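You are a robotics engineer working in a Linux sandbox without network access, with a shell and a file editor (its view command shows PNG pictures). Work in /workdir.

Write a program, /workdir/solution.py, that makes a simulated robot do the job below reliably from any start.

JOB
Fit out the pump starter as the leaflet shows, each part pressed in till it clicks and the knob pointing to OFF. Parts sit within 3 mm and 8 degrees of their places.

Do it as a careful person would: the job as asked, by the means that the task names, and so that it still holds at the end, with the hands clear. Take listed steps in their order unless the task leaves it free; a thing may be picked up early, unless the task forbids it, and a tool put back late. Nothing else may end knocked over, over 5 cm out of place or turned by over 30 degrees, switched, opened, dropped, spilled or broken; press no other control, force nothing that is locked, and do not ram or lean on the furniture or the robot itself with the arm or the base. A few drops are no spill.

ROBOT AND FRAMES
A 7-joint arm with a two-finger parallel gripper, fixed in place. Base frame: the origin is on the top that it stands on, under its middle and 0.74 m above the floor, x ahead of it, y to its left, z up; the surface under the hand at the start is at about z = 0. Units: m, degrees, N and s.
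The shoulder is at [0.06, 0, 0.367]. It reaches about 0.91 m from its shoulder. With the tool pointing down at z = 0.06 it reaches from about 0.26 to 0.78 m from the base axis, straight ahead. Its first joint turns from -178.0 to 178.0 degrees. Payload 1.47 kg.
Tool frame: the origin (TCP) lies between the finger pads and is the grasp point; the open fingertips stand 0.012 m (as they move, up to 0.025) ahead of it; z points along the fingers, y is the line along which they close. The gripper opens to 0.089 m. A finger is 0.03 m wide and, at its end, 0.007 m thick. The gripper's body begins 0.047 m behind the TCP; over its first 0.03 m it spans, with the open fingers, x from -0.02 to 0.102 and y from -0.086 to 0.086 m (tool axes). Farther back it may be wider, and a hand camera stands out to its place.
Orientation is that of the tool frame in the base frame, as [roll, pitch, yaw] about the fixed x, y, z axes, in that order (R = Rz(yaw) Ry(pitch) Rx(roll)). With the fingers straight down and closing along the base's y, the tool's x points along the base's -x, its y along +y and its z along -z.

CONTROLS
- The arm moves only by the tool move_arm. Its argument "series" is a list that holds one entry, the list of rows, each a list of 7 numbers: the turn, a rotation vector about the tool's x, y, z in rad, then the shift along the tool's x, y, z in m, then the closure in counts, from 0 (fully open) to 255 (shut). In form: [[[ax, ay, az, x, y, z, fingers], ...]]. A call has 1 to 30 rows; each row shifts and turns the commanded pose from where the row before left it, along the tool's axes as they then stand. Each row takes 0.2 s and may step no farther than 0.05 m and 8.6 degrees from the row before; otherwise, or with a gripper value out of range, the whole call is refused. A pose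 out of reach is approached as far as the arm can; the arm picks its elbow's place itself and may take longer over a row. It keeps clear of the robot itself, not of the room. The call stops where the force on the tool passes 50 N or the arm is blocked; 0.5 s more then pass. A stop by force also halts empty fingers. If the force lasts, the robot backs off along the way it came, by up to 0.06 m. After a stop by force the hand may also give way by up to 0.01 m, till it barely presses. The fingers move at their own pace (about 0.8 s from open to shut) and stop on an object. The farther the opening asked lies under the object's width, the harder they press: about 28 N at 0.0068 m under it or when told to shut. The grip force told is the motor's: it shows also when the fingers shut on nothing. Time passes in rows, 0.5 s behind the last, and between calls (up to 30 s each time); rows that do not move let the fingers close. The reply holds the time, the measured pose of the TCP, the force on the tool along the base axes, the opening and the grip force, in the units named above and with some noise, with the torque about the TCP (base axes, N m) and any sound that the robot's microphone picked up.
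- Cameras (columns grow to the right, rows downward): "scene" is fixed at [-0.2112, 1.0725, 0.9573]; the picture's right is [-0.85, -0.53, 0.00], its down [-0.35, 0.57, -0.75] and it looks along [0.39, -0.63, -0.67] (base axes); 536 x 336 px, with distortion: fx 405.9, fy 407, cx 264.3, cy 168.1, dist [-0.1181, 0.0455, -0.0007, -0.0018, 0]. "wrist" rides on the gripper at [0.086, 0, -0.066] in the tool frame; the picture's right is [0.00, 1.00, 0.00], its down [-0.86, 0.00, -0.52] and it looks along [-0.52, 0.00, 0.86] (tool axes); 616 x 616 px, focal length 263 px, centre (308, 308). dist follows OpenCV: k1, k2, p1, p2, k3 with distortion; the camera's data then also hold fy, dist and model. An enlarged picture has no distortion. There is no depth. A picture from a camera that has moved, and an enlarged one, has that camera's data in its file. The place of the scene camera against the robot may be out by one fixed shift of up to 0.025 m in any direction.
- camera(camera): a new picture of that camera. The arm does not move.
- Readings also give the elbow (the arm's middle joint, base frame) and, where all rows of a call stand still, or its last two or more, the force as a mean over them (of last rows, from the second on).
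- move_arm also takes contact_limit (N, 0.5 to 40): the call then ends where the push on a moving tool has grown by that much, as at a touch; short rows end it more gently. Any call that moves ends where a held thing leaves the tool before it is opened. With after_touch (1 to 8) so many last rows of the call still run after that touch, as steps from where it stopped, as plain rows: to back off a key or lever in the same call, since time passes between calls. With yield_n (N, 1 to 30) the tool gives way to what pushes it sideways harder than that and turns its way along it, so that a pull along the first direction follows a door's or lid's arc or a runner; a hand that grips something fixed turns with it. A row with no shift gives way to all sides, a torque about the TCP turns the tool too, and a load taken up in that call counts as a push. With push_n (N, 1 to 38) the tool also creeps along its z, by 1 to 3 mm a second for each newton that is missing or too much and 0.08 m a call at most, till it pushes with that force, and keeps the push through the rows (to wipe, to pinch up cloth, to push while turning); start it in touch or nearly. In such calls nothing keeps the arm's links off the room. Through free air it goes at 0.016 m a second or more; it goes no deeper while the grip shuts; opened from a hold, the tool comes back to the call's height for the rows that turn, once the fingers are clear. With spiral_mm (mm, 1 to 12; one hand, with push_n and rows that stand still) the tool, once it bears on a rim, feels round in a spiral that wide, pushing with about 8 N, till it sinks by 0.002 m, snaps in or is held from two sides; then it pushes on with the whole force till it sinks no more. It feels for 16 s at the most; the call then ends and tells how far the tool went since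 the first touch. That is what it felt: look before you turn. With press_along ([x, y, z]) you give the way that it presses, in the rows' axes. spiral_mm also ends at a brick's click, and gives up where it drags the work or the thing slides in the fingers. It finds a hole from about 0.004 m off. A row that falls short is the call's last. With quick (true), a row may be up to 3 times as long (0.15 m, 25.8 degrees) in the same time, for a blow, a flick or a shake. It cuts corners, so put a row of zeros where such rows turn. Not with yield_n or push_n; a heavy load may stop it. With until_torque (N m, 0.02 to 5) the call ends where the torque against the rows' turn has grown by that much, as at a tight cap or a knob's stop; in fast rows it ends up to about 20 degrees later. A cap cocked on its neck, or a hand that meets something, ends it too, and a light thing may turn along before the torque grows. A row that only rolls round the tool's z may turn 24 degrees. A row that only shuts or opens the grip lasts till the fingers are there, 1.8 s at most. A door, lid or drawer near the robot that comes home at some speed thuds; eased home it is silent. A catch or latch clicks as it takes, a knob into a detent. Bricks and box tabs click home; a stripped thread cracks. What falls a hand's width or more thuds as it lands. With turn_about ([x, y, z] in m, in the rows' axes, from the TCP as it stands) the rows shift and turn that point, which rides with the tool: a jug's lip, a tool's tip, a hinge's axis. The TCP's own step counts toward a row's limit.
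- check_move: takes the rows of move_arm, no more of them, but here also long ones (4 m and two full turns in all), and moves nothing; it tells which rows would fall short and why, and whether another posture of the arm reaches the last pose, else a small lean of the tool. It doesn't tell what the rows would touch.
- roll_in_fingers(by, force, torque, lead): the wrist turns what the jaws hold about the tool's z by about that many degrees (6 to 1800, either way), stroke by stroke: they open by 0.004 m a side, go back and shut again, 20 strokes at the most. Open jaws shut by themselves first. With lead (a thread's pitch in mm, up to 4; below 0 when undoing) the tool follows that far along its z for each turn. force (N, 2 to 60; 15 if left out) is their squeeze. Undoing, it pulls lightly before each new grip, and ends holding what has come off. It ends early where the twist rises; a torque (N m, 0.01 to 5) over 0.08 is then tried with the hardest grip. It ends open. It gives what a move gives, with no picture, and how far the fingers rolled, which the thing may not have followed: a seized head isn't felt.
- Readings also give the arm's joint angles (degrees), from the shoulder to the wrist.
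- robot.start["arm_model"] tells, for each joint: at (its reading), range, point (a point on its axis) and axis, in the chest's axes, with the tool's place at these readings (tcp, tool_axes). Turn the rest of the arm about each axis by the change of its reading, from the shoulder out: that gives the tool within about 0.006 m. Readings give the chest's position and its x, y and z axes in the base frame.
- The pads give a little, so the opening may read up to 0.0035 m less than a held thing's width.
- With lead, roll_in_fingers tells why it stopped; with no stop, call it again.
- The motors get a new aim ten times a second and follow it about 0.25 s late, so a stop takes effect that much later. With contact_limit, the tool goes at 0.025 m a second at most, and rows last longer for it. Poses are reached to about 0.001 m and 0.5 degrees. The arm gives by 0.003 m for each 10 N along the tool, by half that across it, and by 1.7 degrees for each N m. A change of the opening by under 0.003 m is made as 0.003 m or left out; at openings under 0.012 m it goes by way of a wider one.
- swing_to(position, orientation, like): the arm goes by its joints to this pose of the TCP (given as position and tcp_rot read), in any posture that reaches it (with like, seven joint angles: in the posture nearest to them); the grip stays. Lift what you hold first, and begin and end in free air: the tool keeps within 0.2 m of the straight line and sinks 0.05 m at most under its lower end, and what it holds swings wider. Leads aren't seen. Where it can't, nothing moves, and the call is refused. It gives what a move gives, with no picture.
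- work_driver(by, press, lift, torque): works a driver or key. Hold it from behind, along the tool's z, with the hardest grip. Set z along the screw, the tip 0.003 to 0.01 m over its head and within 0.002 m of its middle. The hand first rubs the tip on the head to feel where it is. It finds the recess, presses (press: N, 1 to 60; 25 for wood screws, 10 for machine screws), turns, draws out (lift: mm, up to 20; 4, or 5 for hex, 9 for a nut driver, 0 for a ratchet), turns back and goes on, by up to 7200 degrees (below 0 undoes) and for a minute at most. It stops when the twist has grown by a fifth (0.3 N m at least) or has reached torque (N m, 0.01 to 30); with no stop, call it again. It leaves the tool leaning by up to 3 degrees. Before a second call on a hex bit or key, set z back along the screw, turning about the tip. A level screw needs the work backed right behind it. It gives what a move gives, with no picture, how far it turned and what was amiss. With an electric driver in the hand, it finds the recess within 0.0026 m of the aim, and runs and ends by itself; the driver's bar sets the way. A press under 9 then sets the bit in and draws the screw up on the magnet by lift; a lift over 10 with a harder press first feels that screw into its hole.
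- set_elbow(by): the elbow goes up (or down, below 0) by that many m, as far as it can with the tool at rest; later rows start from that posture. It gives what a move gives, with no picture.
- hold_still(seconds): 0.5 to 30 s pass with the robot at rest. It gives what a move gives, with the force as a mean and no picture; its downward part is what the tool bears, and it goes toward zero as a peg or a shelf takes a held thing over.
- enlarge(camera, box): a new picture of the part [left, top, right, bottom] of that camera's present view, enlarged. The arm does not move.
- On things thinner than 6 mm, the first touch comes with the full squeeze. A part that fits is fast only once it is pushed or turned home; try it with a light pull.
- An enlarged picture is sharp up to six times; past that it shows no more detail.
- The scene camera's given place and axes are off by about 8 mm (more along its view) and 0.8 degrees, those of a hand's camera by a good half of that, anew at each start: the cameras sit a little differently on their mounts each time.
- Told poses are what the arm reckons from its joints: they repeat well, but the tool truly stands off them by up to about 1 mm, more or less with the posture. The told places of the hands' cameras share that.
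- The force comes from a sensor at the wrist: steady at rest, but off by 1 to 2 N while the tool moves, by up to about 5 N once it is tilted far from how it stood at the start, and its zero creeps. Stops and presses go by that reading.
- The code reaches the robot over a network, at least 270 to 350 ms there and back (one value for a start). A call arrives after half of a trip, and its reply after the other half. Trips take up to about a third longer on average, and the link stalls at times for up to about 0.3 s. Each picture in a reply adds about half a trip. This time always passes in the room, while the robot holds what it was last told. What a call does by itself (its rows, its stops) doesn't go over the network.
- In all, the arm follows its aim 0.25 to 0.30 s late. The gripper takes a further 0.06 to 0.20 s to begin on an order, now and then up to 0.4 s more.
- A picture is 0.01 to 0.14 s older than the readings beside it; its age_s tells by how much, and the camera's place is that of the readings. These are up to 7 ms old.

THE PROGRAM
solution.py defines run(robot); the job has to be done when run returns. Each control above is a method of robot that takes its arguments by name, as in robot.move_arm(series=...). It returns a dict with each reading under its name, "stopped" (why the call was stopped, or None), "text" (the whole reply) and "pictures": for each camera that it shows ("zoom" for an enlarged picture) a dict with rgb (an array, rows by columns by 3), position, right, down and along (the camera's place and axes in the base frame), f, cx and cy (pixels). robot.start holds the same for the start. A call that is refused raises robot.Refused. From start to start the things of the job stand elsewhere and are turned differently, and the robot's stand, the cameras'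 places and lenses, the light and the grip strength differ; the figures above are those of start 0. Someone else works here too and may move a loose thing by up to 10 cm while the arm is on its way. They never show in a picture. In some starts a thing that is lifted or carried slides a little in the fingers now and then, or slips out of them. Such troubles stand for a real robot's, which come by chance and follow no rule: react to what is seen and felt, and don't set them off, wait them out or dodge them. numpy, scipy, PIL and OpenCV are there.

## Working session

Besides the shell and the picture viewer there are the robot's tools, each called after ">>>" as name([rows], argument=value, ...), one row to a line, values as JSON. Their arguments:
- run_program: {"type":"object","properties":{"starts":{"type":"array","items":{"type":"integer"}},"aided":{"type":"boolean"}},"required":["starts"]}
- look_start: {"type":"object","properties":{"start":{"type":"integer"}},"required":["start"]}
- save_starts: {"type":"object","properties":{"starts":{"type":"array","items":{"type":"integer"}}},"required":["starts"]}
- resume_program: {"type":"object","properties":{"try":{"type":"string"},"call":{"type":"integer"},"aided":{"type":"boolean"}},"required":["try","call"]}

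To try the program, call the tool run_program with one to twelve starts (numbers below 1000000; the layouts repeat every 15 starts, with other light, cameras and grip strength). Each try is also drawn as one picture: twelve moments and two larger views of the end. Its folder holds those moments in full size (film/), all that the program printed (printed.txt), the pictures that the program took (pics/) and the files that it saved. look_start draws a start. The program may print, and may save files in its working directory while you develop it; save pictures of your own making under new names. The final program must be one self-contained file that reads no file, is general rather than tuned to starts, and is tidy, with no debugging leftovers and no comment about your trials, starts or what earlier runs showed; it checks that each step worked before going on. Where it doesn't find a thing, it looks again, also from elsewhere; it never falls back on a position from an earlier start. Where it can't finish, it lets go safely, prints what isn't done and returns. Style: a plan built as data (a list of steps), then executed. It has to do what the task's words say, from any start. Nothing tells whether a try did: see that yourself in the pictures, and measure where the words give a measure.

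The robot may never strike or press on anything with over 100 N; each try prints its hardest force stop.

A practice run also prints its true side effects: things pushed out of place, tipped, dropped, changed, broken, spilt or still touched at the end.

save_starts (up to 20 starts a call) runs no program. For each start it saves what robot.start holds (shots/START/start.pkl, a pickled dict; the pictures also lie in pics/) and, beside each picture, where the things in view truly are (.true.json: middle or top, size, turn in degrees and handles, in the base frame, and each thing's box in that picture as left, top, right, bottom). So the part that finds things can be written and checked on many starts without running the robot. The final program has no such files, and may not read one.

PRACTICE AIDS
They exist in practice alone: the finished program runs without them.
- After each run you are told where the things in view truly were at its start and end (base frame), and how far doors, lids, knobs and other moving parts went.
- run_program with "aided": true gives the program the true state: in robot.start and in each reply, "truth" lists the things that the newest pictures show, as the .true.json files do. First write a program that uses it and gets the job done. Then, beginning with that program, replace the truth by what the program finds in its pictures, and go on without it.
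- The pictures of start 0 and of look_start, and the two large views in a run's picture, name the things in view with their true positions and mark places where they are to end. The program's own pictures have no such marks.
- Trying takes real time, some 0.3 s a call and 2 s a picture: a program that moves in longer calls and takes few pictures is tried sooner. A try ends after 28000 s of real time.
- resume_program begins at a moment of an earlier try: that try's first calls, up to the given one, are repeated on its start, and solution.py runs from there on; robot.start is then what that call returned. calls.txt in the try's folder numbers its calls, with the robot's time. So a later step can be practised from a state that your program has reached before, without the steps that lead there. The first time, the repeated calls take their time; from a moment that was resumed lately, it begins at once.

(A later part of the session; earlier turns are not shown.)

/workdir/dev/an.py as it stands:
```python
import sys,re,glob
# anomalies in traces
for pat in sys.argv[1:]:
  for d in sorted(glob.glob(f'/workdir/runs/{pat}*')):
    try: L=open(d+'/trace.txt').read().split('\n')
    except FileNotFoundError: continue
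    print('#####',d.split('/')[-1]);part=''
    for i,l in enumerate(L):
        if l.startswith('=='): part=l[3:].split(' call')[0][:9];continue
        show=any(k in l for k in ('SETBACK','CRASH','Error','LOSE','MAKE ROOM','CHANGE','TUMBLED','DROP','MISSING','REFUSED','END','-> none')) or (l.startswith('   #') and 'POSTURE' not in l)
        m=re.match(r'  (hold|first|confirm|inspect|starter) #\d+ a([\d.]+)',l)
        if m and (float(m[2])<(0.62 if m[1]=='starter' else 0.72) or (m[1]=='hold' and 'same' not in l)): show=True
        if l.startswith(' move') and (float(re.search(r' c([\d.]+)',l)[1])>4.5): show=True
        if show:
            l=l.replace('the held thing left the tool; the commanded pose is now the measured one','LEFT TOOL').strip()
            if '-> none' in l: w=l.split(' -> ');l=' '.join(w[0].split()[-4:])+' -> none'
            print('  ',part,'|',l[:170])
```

```bash
cd /workdir/dev; python3 an.py 018 | grep -v 'dropped for' | cut -c1-150 | head -120
```

```text
##### 018_start11
   start cap | DROP #107
   start cap | LOSE start capacitor #109 [ 0.55 -0.31  0.06]
   start cap | CHANGE #126 [-92.77  32.12  38.4 ]
   start cap | TUMBLED a0.81 s1.00 up [0.   0.98 0.2 ] 2s
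   run capac | DROP #228
   run capac | LOSE run capacitor #230 [ 0.55 -0.32  0.09]
   relay | DROP #373
   relay | LOSE relay #375 [ 0.52 -0.31  0.08]
   relay | 8.8:6 8.2:7 7.8:7 7.8:8 -> none
   overload  | LOSE overload trip #537 [ 0.68 -0.03  0.  ]
   overload  | confirm #537 a0.00 s1.00 [0.00 0.00 0.00 0.00 0.00 0.00]
   overload  | SETBACK #537 fit the overload trip it is not where it was
   overload  | CHANGE #553 [ -69.76 -121.31  114.86]
   overload  | TUMBLED a0.29 s0.75 up [-0.34 -0.02  0.94] 2s
   overload  | SETBACK #578 fit the overload trip it is not to be found
   overload  | CHANGE #597 None
   overload  | SETBACK #622 fit the overload trip it is not to be found
   overload  | CHANGE #641 None
   overload  | SETBACK #666 fit the overload trip it is not to be found
   overload  | CHANGE #685 None
   overload  | SETBACK #710 fit the overload trip it is not to be found
   overload  | CHANGE #729 [ -68.81 -121.22  114.52]
   overload  | TUMBLED a0.31 s0.77 up [-0.94  0.04 -0.35] 2s
   overload  | SETBACK #754 fit the overload trip it is not to be found
   overload  | CHANGE #773 [ -69.76 -121.16  114.98]
   overload  | TUMBLED a0.41 s0.69 up [ 0.98  0.05 -0.21] 2s
   overload  | SETBACK #798 fit the overload trip it is not to be found
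   overload  | CHANGE #817 None
   overload  | SETBACK #842 fit the overload trip it is not to be found
   overload  | END undone ['fit the overload trip', 'fit the first fuse', 'fit the second fuse', 'fit the blue link plug', 'fit the yellow link plug',
##### 018_start13
   start cap | LOSE start capacitor #99 [ 0.55 -0.21  0.  ]
   start cap | confirm #99 a0.02 s1.00 [-1.48 -3.58 0.04 0.03 -0.02 -0.00]
   start cap | SETBACK #99 fit the start capacitor it is not where it was
   start cap | CHANGE #116 [-123.83   15.     93.67]
   start cap | TUMBLED a0.15 s1.00 up [ 0.    0.89 -0.45] 2s
   start cap | DROP #135
   start cap | LOSE start capacitor #137 [ 0.3  -0.34  0.06]
   start cap | CHANGE #157 [-30.8  -13.72  30.36]
   start cap | TUMBLED a0.71 s0.97 up [-0.    1.   -0.03] 1s
   start cap | #186 t284 move_arm stopped in row 6: LEFT TOOL F [0.3, 0.4, 0.2]
   start cap | SETBACK #186 fit the start capacitor it did not come up freely
   start cap | LOSE start capacitor #188 [ 0.5  -0.21  0.05]
   start cap | #199 t304 move_arm stopped in row 6: LEFT TOOL F [0.3, 0.6, 0.0]
   start cap | SETBACK #199 fit the start capacitor it did not come up freely
   start cap | LOSE start capacitor #201 [ 0.51 -0.21  0.05]
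   start cap | hold #237 a0.98 s0.99 a0 0.77 w35.7 [1.06 0.02 -0.20 -0.00 0.50 -0.02]
   start cap | hold #254 a0.99 s0.62 a0 0.74 w35.7 [1.28 0.26 -0.23 -0.08 1.38 0.03]
   start cap | -0.7:27 -0.7:31 -0.8:33 -2.6:35 -> none
   start cap | -0.5:42 -0.6:44 -0.5:43 -0.5:45 -> none
   run capac | DROP #376
   run capac | LOSE run capacitor #378 [ 0.3  -0.34  0.07]
   run capac | CHANGE #400 [ 1.08 -6.93 22.27]
   run capac | TUMBLED a0.83 s0.98 up [0.   0.93 0.36] 1s
   run capac | #411 t625 swing_to stopped: LEFT TOOL F [0.2, 0.5, 0.1]
   run capac | SETBACK #411 fit the run capacitor the arm stopped on its way (LEFT TOOL)
   run capac | LOSE run capacitor #413 [ 0.28 -0.34  0.11]
   run capac | CHANGE #433 [ 40.09 111.27  16.55]
   run capac | TUMBLED a0.09 s0.78 up [-0.    0.72  0.69] 1s
   run capac | #456 t699 move_arm stopped in row 5: FORCE F [0.2, 0.4, -0.3]
   relay | DROP #564
   relay | LOSE relay #566 [ 0.19 -0.26  0.08]
   overload  | hold #680 a1.00 s0.54 a0 0.27 w31.9 [-0.32 -0.04 2.56 -0.06 0.47 0.01]
   overload  | DROP #703
   overload  | LOSE overload trip #705 [ 0.24 -0.37  0.09]
   overload  | first #715 a0.66 s0.57 a0 0.66 w26.1 [-0.35 -0.21 0.69 -0.15 0.55 0.41]
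   overload  | hold #718 a1.00 s0.57 a0 0.82 w26.1 [-0.00 0.05 -0.93 -0.08 2.12 -0.13]
   first fus | DROP #812
   first fus | LOSE first fuse #814 [ 0.36 -0.34  0.09]
   first fus | CHANGE #835 [-88.48   6.59  61.31]
   first fus | TUMBLED a0.76 s0.91 up [0.   0.01 1.  ] 2s
   second fu | DROP #943
   second fu | LOSE second fuse #945 [ 0.27 -0.28  0.09]
   second fu | CHANGE #966 [  0.34 -28.79  17.36]
   second fu | TUMBLED a0.78 s0.73 up [0. 1. 0.] 2s
   second fu | #976 t1526 move_arm stops so far: 1, the hardest at 70 N / stopped in row 4: the force on the tool passed its limit at 70 N (the readin
   second fu | SETBACK #976 fit the second fuse it did not come up freely
   second fu | #977 t1528 hold_still stops so far: 1, the hardest at 70 N F [1.1, -0.6, 0.6]
   second fu | #978 t1530 swing_to stops so far: 2, the hardest at 124 N / stopped: the force on the tool passed its limit at 124 N (the readings are 
   second fu | SETBACK #978 free the hand the arm stopped on its way (the force on the tool passed its limit at 124 N (the readings are from after the
   second fu | #979 t1531 hold_still stops so far: 2, the hardest at 124 N F [0.7, 3.5, 16.3]
   second fu | #980 t1533 swing_to stops so far: 3, the hardest at 124 N / stopped: the force on the tool passed its limit at 62 N (the readings are f
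   second fu | SETBACK #980 free the hand the arm stopped on its way (the force on the tool passed its limit at 62 N (the readings are from after the 
   second fu | #981 t1535 hold_still stops so far: 3, the hardest at 124 N F [3.4, -0.7, -1.5]
   second fu | #982 t1536 swing_to stops so far: 4, the hardest at 124 N / stopped: the force on the tool passed its limit at 59 N (the readings are f
   second fu | SETBACK #982 free the hand the arm stopped on its way (the force on the tool passed its limit at 59 N (the readings are from after the 
   second fu | #983 t1538 move_arm stops so far: 4, the hardest at 124 N / stopped in row 1: FORCE F [2.7, 1.9, 1.3]
   second fu | #984 t1539 move_arm stops so far: 4, the hardest at 124 N F [0.1, 0.7, 0.1]
   second fu | #985 t1543 move_arm stops so far: 4, the hardest at 124 N F [0.0, 0.5, 0.0]
   second fu | END undone ['fit the second fuse', 'fit the blue link plug', 'fit the yellow link plug', 'fit the red link plug', 'lay the knob ready',
##### 018_start9
   start cap | hold #100 a0.95 s0.70 a0 0.76 w35.7 [0.25 -0.12 0.51 0.08 0.76 0.14]
   start cap | DROP #118
   start cap | LOSE start capacitor #120 [ 0.56 -0.11  0.08]
   start cap | CHANGE #138 [124.84  97.8   18.84]
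   start cap | TUMBLED a0.11 s1.00 up [0.   0.98 0.18] 1s
   start cap | SETBACK #167 fit the start capacitor it is not to be found
   start cap | CHANGE #187 [124.73  97.91  18.84]
   start cap | TUMBLED a0.09 s0.99 up [0.   1.   0.07] 2s
   start cap | SETBACK #216 fit the start capacitor it is not to be found
   start cap | CHANGE #236 [127.61  99.09  17.68]
   start cap | TUMBLED a0.10 s1.00 up [0.   0.99 0.15] 2s
   start cap | SETBACK #265 fit the start capacitor it is not to be found
   start cap | CHANGE #285 [124.55  98.55  18.96]
   start cap | TUMBLED a0.11 s1.00 up [0.   0.99 0.1 ] 1s
   start cap | SETBACK #314 fit the start capacitor it is not to be found
   start cap | CHANGE #334 [127.65  99.32  17.67]
   start cap | TUMBLED a0.11 s1.00 up [ 0.    1.   -0.07] 1s
   start cap | SETBACK #363 fit the start capacitor it is not to be found
   start cap | CHANGE #383 [124.76  98.2   18.8 ]
   start cap | TUMBLED a0.11 s1.00 up [-0.    0.97  0.23] 1s
   start cap | SETBACK #412 fit the start capacitor it is not to be found
   start cap | CHANGE #432 [124.94  98.22  18.74]
   start cap | TUMBLED a0.11 s1.00 up [-0.    0.99  0.1 ] 1s
   start cap | SETBACK #461 fit the start capacitor it is not to be found
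   start cap | END undone ['fit the start capacitor', 'fit the run capacitor', 'fit the relay', 'fit the overload trip', 'fit the first fuse', 'fit th
```

```bash
cd /workdir; ls; cd dev; cat mk.sh; ./mk.sh; wc -l ../solution.py ../src/*.py; ls /workdir/tries 2>/dev/null | tail -5
```

```text
__pycache__
dev
pics
runs
shots
solution.py
src
start0
#!/bin/bash
cd /workdir; cat src/[a-z]_*.py ${@/#/dev/} > solution.py; python3 -m py_compile solution.py
  2249 ../solution.py
    94 ../src/a_head.py
    90 ../src/b_shapes.py
   166 ../src/c_things.py
   193 ../src/d_view.py
   337 ../src/e_find.py
   123 ../src/f_arm.py
   467 ../src/g_room.py
   122 ../src/h_hand.py
   277 ../src/i_scout.py
   324 ../src/j_job.py
    56 ../src/k_plan.py
  4498 total
```

```bash
cd /workdir/src; cat a_head.py b_shapes.py c_things.py
```

```text
"""Fit out the pump starter as its leaflet shows.

The hand camera is calibrated on the starter's base, and every thing is found by fitting a
model of its shape to pictures. A part that lies on its side is stood up on a free spot of the
bench, taken from above, looked at in the fingers and pressed home. The cover and the knob follow.
"""
import copy
import itertools
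import math
from dataclasses import dataclass, field, replace
from functools import cache, partial

import cv2
import numpy as np
from scipy import ndimage, optimize
from scipy.sparse import csgraph
from scipy.spatial import ConvexHull
from scipy.spatial.transform import Rotation

MM = 1e-3
X, Y, Z = np.eye(3)
RANDOM = np.random.default_rng(0)


# ---------------------------------------------------------------------------------------------
# Poses (4 x 4 matrices)
# ---------------------------------------------------------------------------------------------

def unit(v):
    return v / max(np.linalg.norm(v), 1e-12)


def turn_by(rotvec):
    return cv2.Rodrigues(np.asarray(rotvec, float))[0]


def turn_of(rot):
    return Rotation.from_matrix(rot).as_rotvec()


def turn(axis, degrees):
    return turn_by(np.asarray(axis, float) * math.radians(degrees))


def pose(place=(0, 0, 0), rot=np.eye(3)):
    out = np.eye(4)
    out[:3, :3], out[:3, 3] = rot, place
    return out


def inverse(frame):
    return pose(-frame[:3, :3].T @ frame[:3, 3], frame[:3, :3].T)


def carry(frame, points):
    return np.asarray(points, float) @ frame[:3, :3].T + frame[:3, 3]


def shifted(frame, by):
    return pose(frame[:3, 3] + by, frame[:3, :3])


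def raised(frame, by):
    return shifted(frame, by * Z)


def nudged(frame, step):
    """The pose shifted by step[:3] and turned by step[3:] about its own origin."""
    return pose(frame[:3, 3] + step[:3], turn_by(step[3:]) @ frame[:3, :3])


def step_between(a, b):
    return np.r_[b[:3, 3] - a[:3, 3], turn_of(b[:3, :3] @ a[:3, :3].T)]


def gap_between(a, b):
    """Distance (m) and angle (degrees) between two poses."""
    step = step_between(a, b)
    return np.linalg.norm(step[:3]), math.degrees(np.linalg.norm(step[3:]))


def heading(v):
    return math.degrees(math.atan2(v[1], v[0]))


def angle_between(a, b):
    return math.degrees(math.acos(np.clip(unit(a) @ unit(b), -1, 1)))


def spread(shift_mm, turn_degrees):
    """Standard deviations of a pose: three shifts and three turns."""
    return np.r_[np.broadcast_to(shift_mm, 3) * MM, np.radians(np.broadcast_to(turn_degrees, 3))]


# ---------------------------------------------------------------------------------------------
# Shapes (given in mm, kept in m)
# ---------------------------------------------------------------------------------------------

class Solid:
    """A convex piece of a thing."""

    def __init__(self, points_mm, paint=None, outlined=True, turned=False):
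        hull = ConvexHull(np.asarray(points_mm, float) * MM)
        self.paint, self.outlined, self.turned = paint, outlined, turned
        self.corners = hull.points[hull.vertices]
        _, first = np.unique(hull.equations.round(6), axis=0, return_index=True)
        self.planes = hull.equations[first]
        face, side = np.nonzero(hull.neighbors > np.arange(len(hull.neighbors))[:, None])
        normals = np.stack([hull.equations[face, :3], hull.equations[hull.neighbors[face, side], :3]], 1)
        ends = np.stack([hull.simplices[face, (side + 1) % 3], hull.simplices[face, (side + 2) % 3]], 1)
        bent = (normals[:, 0] * normals[:, 1]).sum(1) < 0.9999
        self.edges, self.edge_normals = hull.points[ends[bent]], normals[bent]

    def outline(self, eye):
        facing = (self.edge_normals * (eye - self.edges[:, :1])).sum(2) > 0
        return self.edges[facing[:, 0] != facing[:, 1]]

    def hides(self, points, eye, grow=-0.15 * MM):
        """Which points have this solid between themselves and the eye."""
        near = points @ self.planes[:, :3].T + self.planes[:, 3] - grow
        far = eye @ self.planes[:, :3].T + self.planes[:, 3] - grow
        cut = near / np.where(np.abs(near - far) < 1e-12, 1e-12, near - far)
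        enter = np.where(near > 0, np.where(far < 0, cut, 2), 0).max(1)
        leave = np.where((far > 0) & (near <= 0), cut, 1).min(1)
        return enter < leave


def block(size, z, paint=None, at=(0, 0), rounding=0, outlined=True):
    """A box of that size in x and y between the two heights z, with rounded edges if asked."""
    half = np.array([size[0], size[1], z[1] - z[0]]) / 2 - rounding
    bulge = [rounding * unit(np.array(v)) for v in itertools.product((0, 1.0), repeat=3) if any(v)]
    middle = np.array([*at, (z[0] + z[1]) / 2])
    points = [middle + (half + b) * s for s in itertools.product((-1, 1), repeat=3) for b in bulge]
    return Solid(np.unique(points, axis=0), paint, outlined)


def circle(diameter, z, at=(0, 0), sides=32):
    a = np.linspace(0, 2 * np.pi, sides, endpoint=False)
    return np.c_[at[0] + diameter / 2 * np.cos(a), at[1] + diameter / 2 * np.sin(a), np.full(sides, z)]


def rectangle(size, z, at=(0, 0)):
    return np.array([[at[0] + sx * size[0] / 2, at[1] + sy * size[1] / 2, z]
                     for sx, sy in ((-1, -1), (1, -1), (1, 1), (-1, 1))])


def lathe(profile, paint=None, at=(0, 0), sides=32):
    """A turned piece from its (diameter, height) pairs."""
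    return Solid(np.vstack([circle(d, z, at, sides) for d, z in profile]), paint, turned=True)


class Shape:
    """Solids, and lines on them where the colour changes: (closed polygon, the way it faces)."""

    def __init__(self, solids, lines=()):
        self.solids = solids
        self.lines = [(np.stack([p, np.roll(p, -1, 0)], 1) * MM, facing) for p, facing in lines]
        self.corners = np.vstack([s.corners for s in solids])
        self.low, self.high = self.corners.min(0), self.corners.max(0)
        self.middle = (self.low + self.high) / 2
        self.radius = np.linalg.norm(self.corners - self.middle, axis=1).max()
        self.round = all(s.turned for s in solids)  # a spin about its z does not show

    def lowest(self, frame):
        return carry(frame, self.corners)[:, 2].min()

    def contour(self, eye, spacing):
        """Points on the edges that the eye sees, and the edges' directions there."""
        edges = [s.outline(eye) for s in self.solids if s.outlined]
        edges += [e for e, facing in self.lines if facing is None or unit(eye - e[0, 0]) @ facing > 0.2]
        edges = np.concatenate(edges)
        along = edges[:, 1] - edges[:, 0]
        length = np.linalg.norm(along, axis=1)
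        run = np.cumsum(length)
        marks = np.arange(spacing / 2, run[-1], spacing)
        k = np.searchsorted(run, marks)
        points = edges[k, 1] - along[k] * ((run[k] - marks) / length[k])[:, None]
        seen = ~self.hides(points, eye)
        return points[seen], (along[k] / length[k, None])[seen]

    def hides(self, points, eye, grow=-0.15 * MM):
        return np.any([s.hides(points, eye, grow) for s in self.solids], axis=0)


# ---------------------------------------------------------------------------------------------
# The starter and its parts. In the starter's frame x runs towards the switch, y towards the
# row of capacitors. A part's origin lies under its middle when it stands as it is fitted.
# ---------------------------------------------------------------------------------------------

CUPS = {"black": ((-84, 36), 43, 30), "silver": ((-28, 36), 35, 28)}  # place, diameter, height
RELAY_AT, TRIP_AT, SHAFT_AT = (25, 36), (81, 36), (91, -32)
RELAY_PINS = [(x, y) for x in (-9, 9) for y in (-6, 6)]
TRIP_PINS = [(-10, -7), (10, -7), (0, 8)]
LINKS_AT = {"red": (-17, -31), "yellow": (17, -31), "blue": (51, -31)}
FUSES_AT = [(-94, -31), (-58, -31)]
OFF_LABEL, ON_LABEL = ((22, 11), (91, 2)), ((18, 11), (59, -32))  # size, place on the cover


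def starter_shape():
    solids = [block((240, 150), (0, 8)), block((25.5, 25.5), (8, 29.7), at=SHAFT_AT, rounding=1.5),
              lathe([(15.7, 30), (15.7, 35.7)], at=SHAFT_AT),
              lathe([(6, 35), (6, 79), (4, 80)], at=SHAFT_AT, sides=16)]
    solids += [block((3, 142), (8, 20), at=(x, 0), outlined=False) for x in (-114.5, 114.5)]
    solids += [block((232, 3), (8, 20), at=(0, y), outlined=False) for y in (-69.5, 69.5)]
    solids += [lathe([(d - 0.2, 8.5), (d - 0.2, top)], at=at) for at, d, top in CUPS.values()]
    solids += [block(size, z, at=(x, 0), outlined=False)
               for x in (-132, 132) for size, z in (((22, 23), (0, 4)), ((9, 9), (4, 7)))]
    lines = []
    for at, pins, hole in ((RELAY_AT, RELAY_PINS, 5.5), (TRIP_AT, TRIP_PINS, 5.2)):
        solids.append(block((36, 30), (8, 22), at=at, outlined=False))
        lines += [(rectangle((36, 30), 22, at), Z)] + [(circle(hole, 22, np.add(at, p)), Z) for p in pins]
    for at in LINKS_AT.values():
        solids.append(block((18.8, 31.8), (9, 22), at=at))
        lines.append((rectangle((11.5, 24.5), 22, at), Z))
    for x, y in FUSES_AT:
        solids.append(block((22, 60), (8, 12.4), at=(x, y)))
        solids += [block((1.5, 8.6), (13, 26), at=(x + a, y + b)) for a in (-8.45, 8.45) for b in (-20, 20)]
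        solids += [block((14, 3), (12, 21), at=(x, y + b), outlined=False) for b in (-28, 28)]
    return Shape(solids, lines)


def pins_at(places):
    return [lathe([(3, 0), (5, 1), (5, 10)], "gold", at, sides=10) for at in places]


def can_shape(diameter, height, paint):
    return Shape([lathe([(diameter - 3, 0), (diameter, 1.5), (diameter, height - 1.5), (diameter - 3, height)],
                        paint)])


def link_shape(paint):
    foot = np.vstack([rectangle((8.9, 21.9), 0), rectangle((11.1, 24.1), 1.1), rectangle((11.1, 24.1), 10)])
    return Shape([block((14.2, 30), (10, 28), paint, rounding=1.5), Solid(foot, "black")])


def fuse_shape():
    caps = [lathe([(14, 15.9 * s), (14, 25 * s), (13, 25.5 * s)], "white", sides=24) for s in (-1, 1)]
    cuts = ((-15.9, -2.7, "white"), (-2.7, 2.7, "green"), (2.7, 15.9, "white"))
    return Shape(caps + [lathe([(13.55, a), (13.55, b)], paint, sides=24) for a, b, paint in cuts])


STARTER = starter_shape()
RELAY = Shape([block((29, 22), (15, 44), "orange", rounding=1.2), block((29.6, 23), (10, 15), "black", rounding=0.4),
               *pins_at(RELAY_PINS)])
TRIP = Shape([block((32, 26), (10, 37), "green", rounding=1.3), lathe([(9, 37), (9, 42)], "red", (0, 5), sides=20),
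              *pins_at(TRIP_PINS)])
KNOB = Shape([lathe([(26, 0), (26, 15), (24, 16)], "black", sides=28),
              block((6, 8), (10, 16), "black", (0, 14), rounding=1), block((2.2, 17), (16, 16.2), "white", (0, 8.5))])
COVER = Shape([block((240, 150), (0, 63)), block((69, 15), (62, 80), rounding=1.5)],
              [(rectangle((228, 138), 63), Z), (circle(24, 63.2, SHAFT_AT), Z), (circle(10, 63.2, SHAFT_AT), Z)]
              + [(rectangle(size, 63.1, at), Z) for size, at in (OFF_LABEL, ON_LABEL)])
LEAFLET, LEAFLET_SLOPE = Shape([block((424, 330), (-10, 0), at=(0, 163))]), turn(X, 54)
WALL, WALL_BEHIND_LEAFLET = Shape([block((3000, 400), (0, 2000), at=(0, 200))]), 0.19
STAND = Shape([block((280, 380), (65, 100), at=(0, 60)), lathe([(150, 100), (150, 440)], at=(60, 0)),
               lathe([(150, 0), (150, 65)], at=(0, 0)), lathe([(80, 100), (80, 1400)], at=(-110, 210))])


UPRIGHT, UPSIDE_DOWN, ON_BACK, ON_FRONT = np.eye(3), turn(X, 180), turn(X, 90), turn(X, -90)
ON_LEFT, ON_RIGHT = turn(Y, -90), turn(Y, 90)
HALF_TURNS = [np.eye(3), turn(Z, 180)]
ANY_TURN = [turn(Z, a) for a in range(0, 360, 15)]


@dataclass(eq=False)
class Kind:
    shape: Shape
    paint: str  # the colour it is spotted by
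    patch: tuple  # least and most area of that colour, mm^2
    rests: list  # the ways it can lie on the bench
    grips: dict  # axis that the jaws close along -> (width, low and high corner of what they bear on)
    alike: list  # the turns that leave it looking the same
    travel: float  # from first meeting its socket to home, mm
    tips: float  # how far above its origin the fingertips stay when it goes in, mm
    closing: np.ndarray = None  # the way that the jaws best close when it goes in; its length is how much that counts
    up: np.ndarray = field(default_factory=lambda: Z)  # its axis that points up when it is fitted
    twists: tuple = (0,)  # turns about that axis (degrees) with which a grip along x holds as well
    headroom: float = 25  # how far above its socket it is brought along, mm
    cradle: float = 0.0  # how far above its socket's mouth it still lies safely, mm
    straddle: float = 0.0  # the opening at which the fingertips press on it
    lettered: bool = False  # only the lettering tells its top from its foot

    def dislike(self, closing):
        return 0 if self.closing is None else np.linalg.norm(np.cross(self.closing, closing))


def body_grips(size, z, axes=(0, 1)):
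    corners = np.array([[-size[0] / 2, -size[1] / 2, z[0]], [size[0] / 2, size[1] / 2, z[1]]]) * MM
    return {axis: ((corners[1] - corners[0])[axis], *corners) for axis in axes}


def round_grips(diameter, z):
    across = (diameter * MM, *np.array([[-1, -1, z[0]], [1, 1, z[1]]]) * MM)
    return {0: across, 1: across, **body_grips((0.7 * diameter, 0.7 * diameter), z, (2,))}


def can_kind(diameter, height, paint, patch, travel):
    return Kind(can_shape(diameter, height, paint), paint, patch, [ON_BACK, UPRIGHT],
                round_grips(diameter, (0, height)), ANY_TURN, travel, travel + 7, lettered=True)


def link_kind(paint):
    return Kind(link_shape(paint), paint, (200, 1300), [ON_RIGHT, UPRIGHT, UPSIDE_DOWN, ON_BACK],
                body_grips((14, 30), (10, 28), (0, 1)) | body_grips((11, 22), (0, 28), (2,)), HALF_TURNS, 10, 14, X)


BLACK_CAN = can_kind(36, 56, "black", (850, 4600), 18)
SILVER_CAN = can_kind(28, 50, "white", (520, 3200), 16)
RELAY_KIND = Kind(RELAY, "orange", (350, 2400), [ON_BACK, UPRIGHT, UPSIDE_DOWN, ON_LEFT],
                  body_grips((29, 22), (15, 44)) | body_grips((21, 15), (0, 44), (2,)), HALF_TURNS, 10, 19, Y)
TRIP_KIND = Kind(TRIP, "green", (500, 2600), [ON_BACK, ON_FRONT, UPRIGHT, UPSIDE_DOWN, ON_LEFT, ON_RIGHT],
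                 body_grips((32, 26), (10, 37)), [np.eye(3)], 10, 16, Y, straddle=16 * MM)
FUSE_KIND = Kind(fuse_shape(), "green", (20, 260), [ON_BACK], round_grips(14, (-25.5, 25.5)),
                 [np.eye(3), turn(Y, 180)], 8.5, -4.2, 3 * Z, up=Y, cradle=2.5)
KNOB_KIND = Kind(KNOB, "black", (380, 1400), [UPRIGHT, UPSIDE_DOWN, ON_BACK, ON_LEFT, ON_RIGHT],
                 {0: round_grips(26, (0, 16))[0], 1: (31 * MM, *np.array([[-1, -13, 10], [1, 18, 16]]) * MM),
                  **body_grips((18, 18), (0, 16), (2,))}, [np.eye(3)], 8, 3.5, 3 * X, twists=(0, -20, 20, -40, 40))
COVER_KIND = Kind(COVER, "grey", (0, 0), [UPRIGHT], body_grips((30, 15), (63, 80), (1,)), [np.eye(3)], 7, 66,
                  headroom=93)


@dataclass(eq=False)
class Part:
    name: str
    kind: Kind
    seat: np.ndarray  # its pose in the starter's frame when it is home
    frame: np.ndarray = None  # its pose when last seen
    lost_at: np.ndarray = None  # where it was when it went missing
    in_socket: bool = False
    pressed: bool = False  # it has clicked, or has borne the full force
    fitted: bool = False


def seat_at(at, z, rot=np.eye(3)):
    return pose(np.array([*at, z]) * MM, rot)


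def leaflet_parts():
    """The parts in the leaflet's order. At its seat the knob points along y, to the OFF label."""
    return [Part("start capacitor", BLACK_CAN, seat_at(CUPS["black"][0], 12)),
            Part("run capacitor", SILVER_CAN, seat_at(CUPS["silver"][0], 12)),
            Part("relay", RELAY_KIND, seat_at(RELAY_AT, 12)),
            Part("overload trip", TRIP_KIND, seat_at(TRIP_AT, 12)),
            Part("first fuse", FUSE_KIND, seat_at(FUSES_AT[0], 23, ON_BACK)),
            Part("second fuse", FUSE_KIND, seat_at(FUSES_AT[1], 23, ON_BACK)),
            *[Part(f"{paint} link plug", link_kind(paint), seat_at(LINKS_AT[paint], 12))
              for paint in ("blue", "yellow", "red")],
            Part("cover", COVER_KIND, seat_at((0, 0), 14)),
            Part("knob", KNOB_KIND, seat_at(SHAFT_AT, 77))]
```

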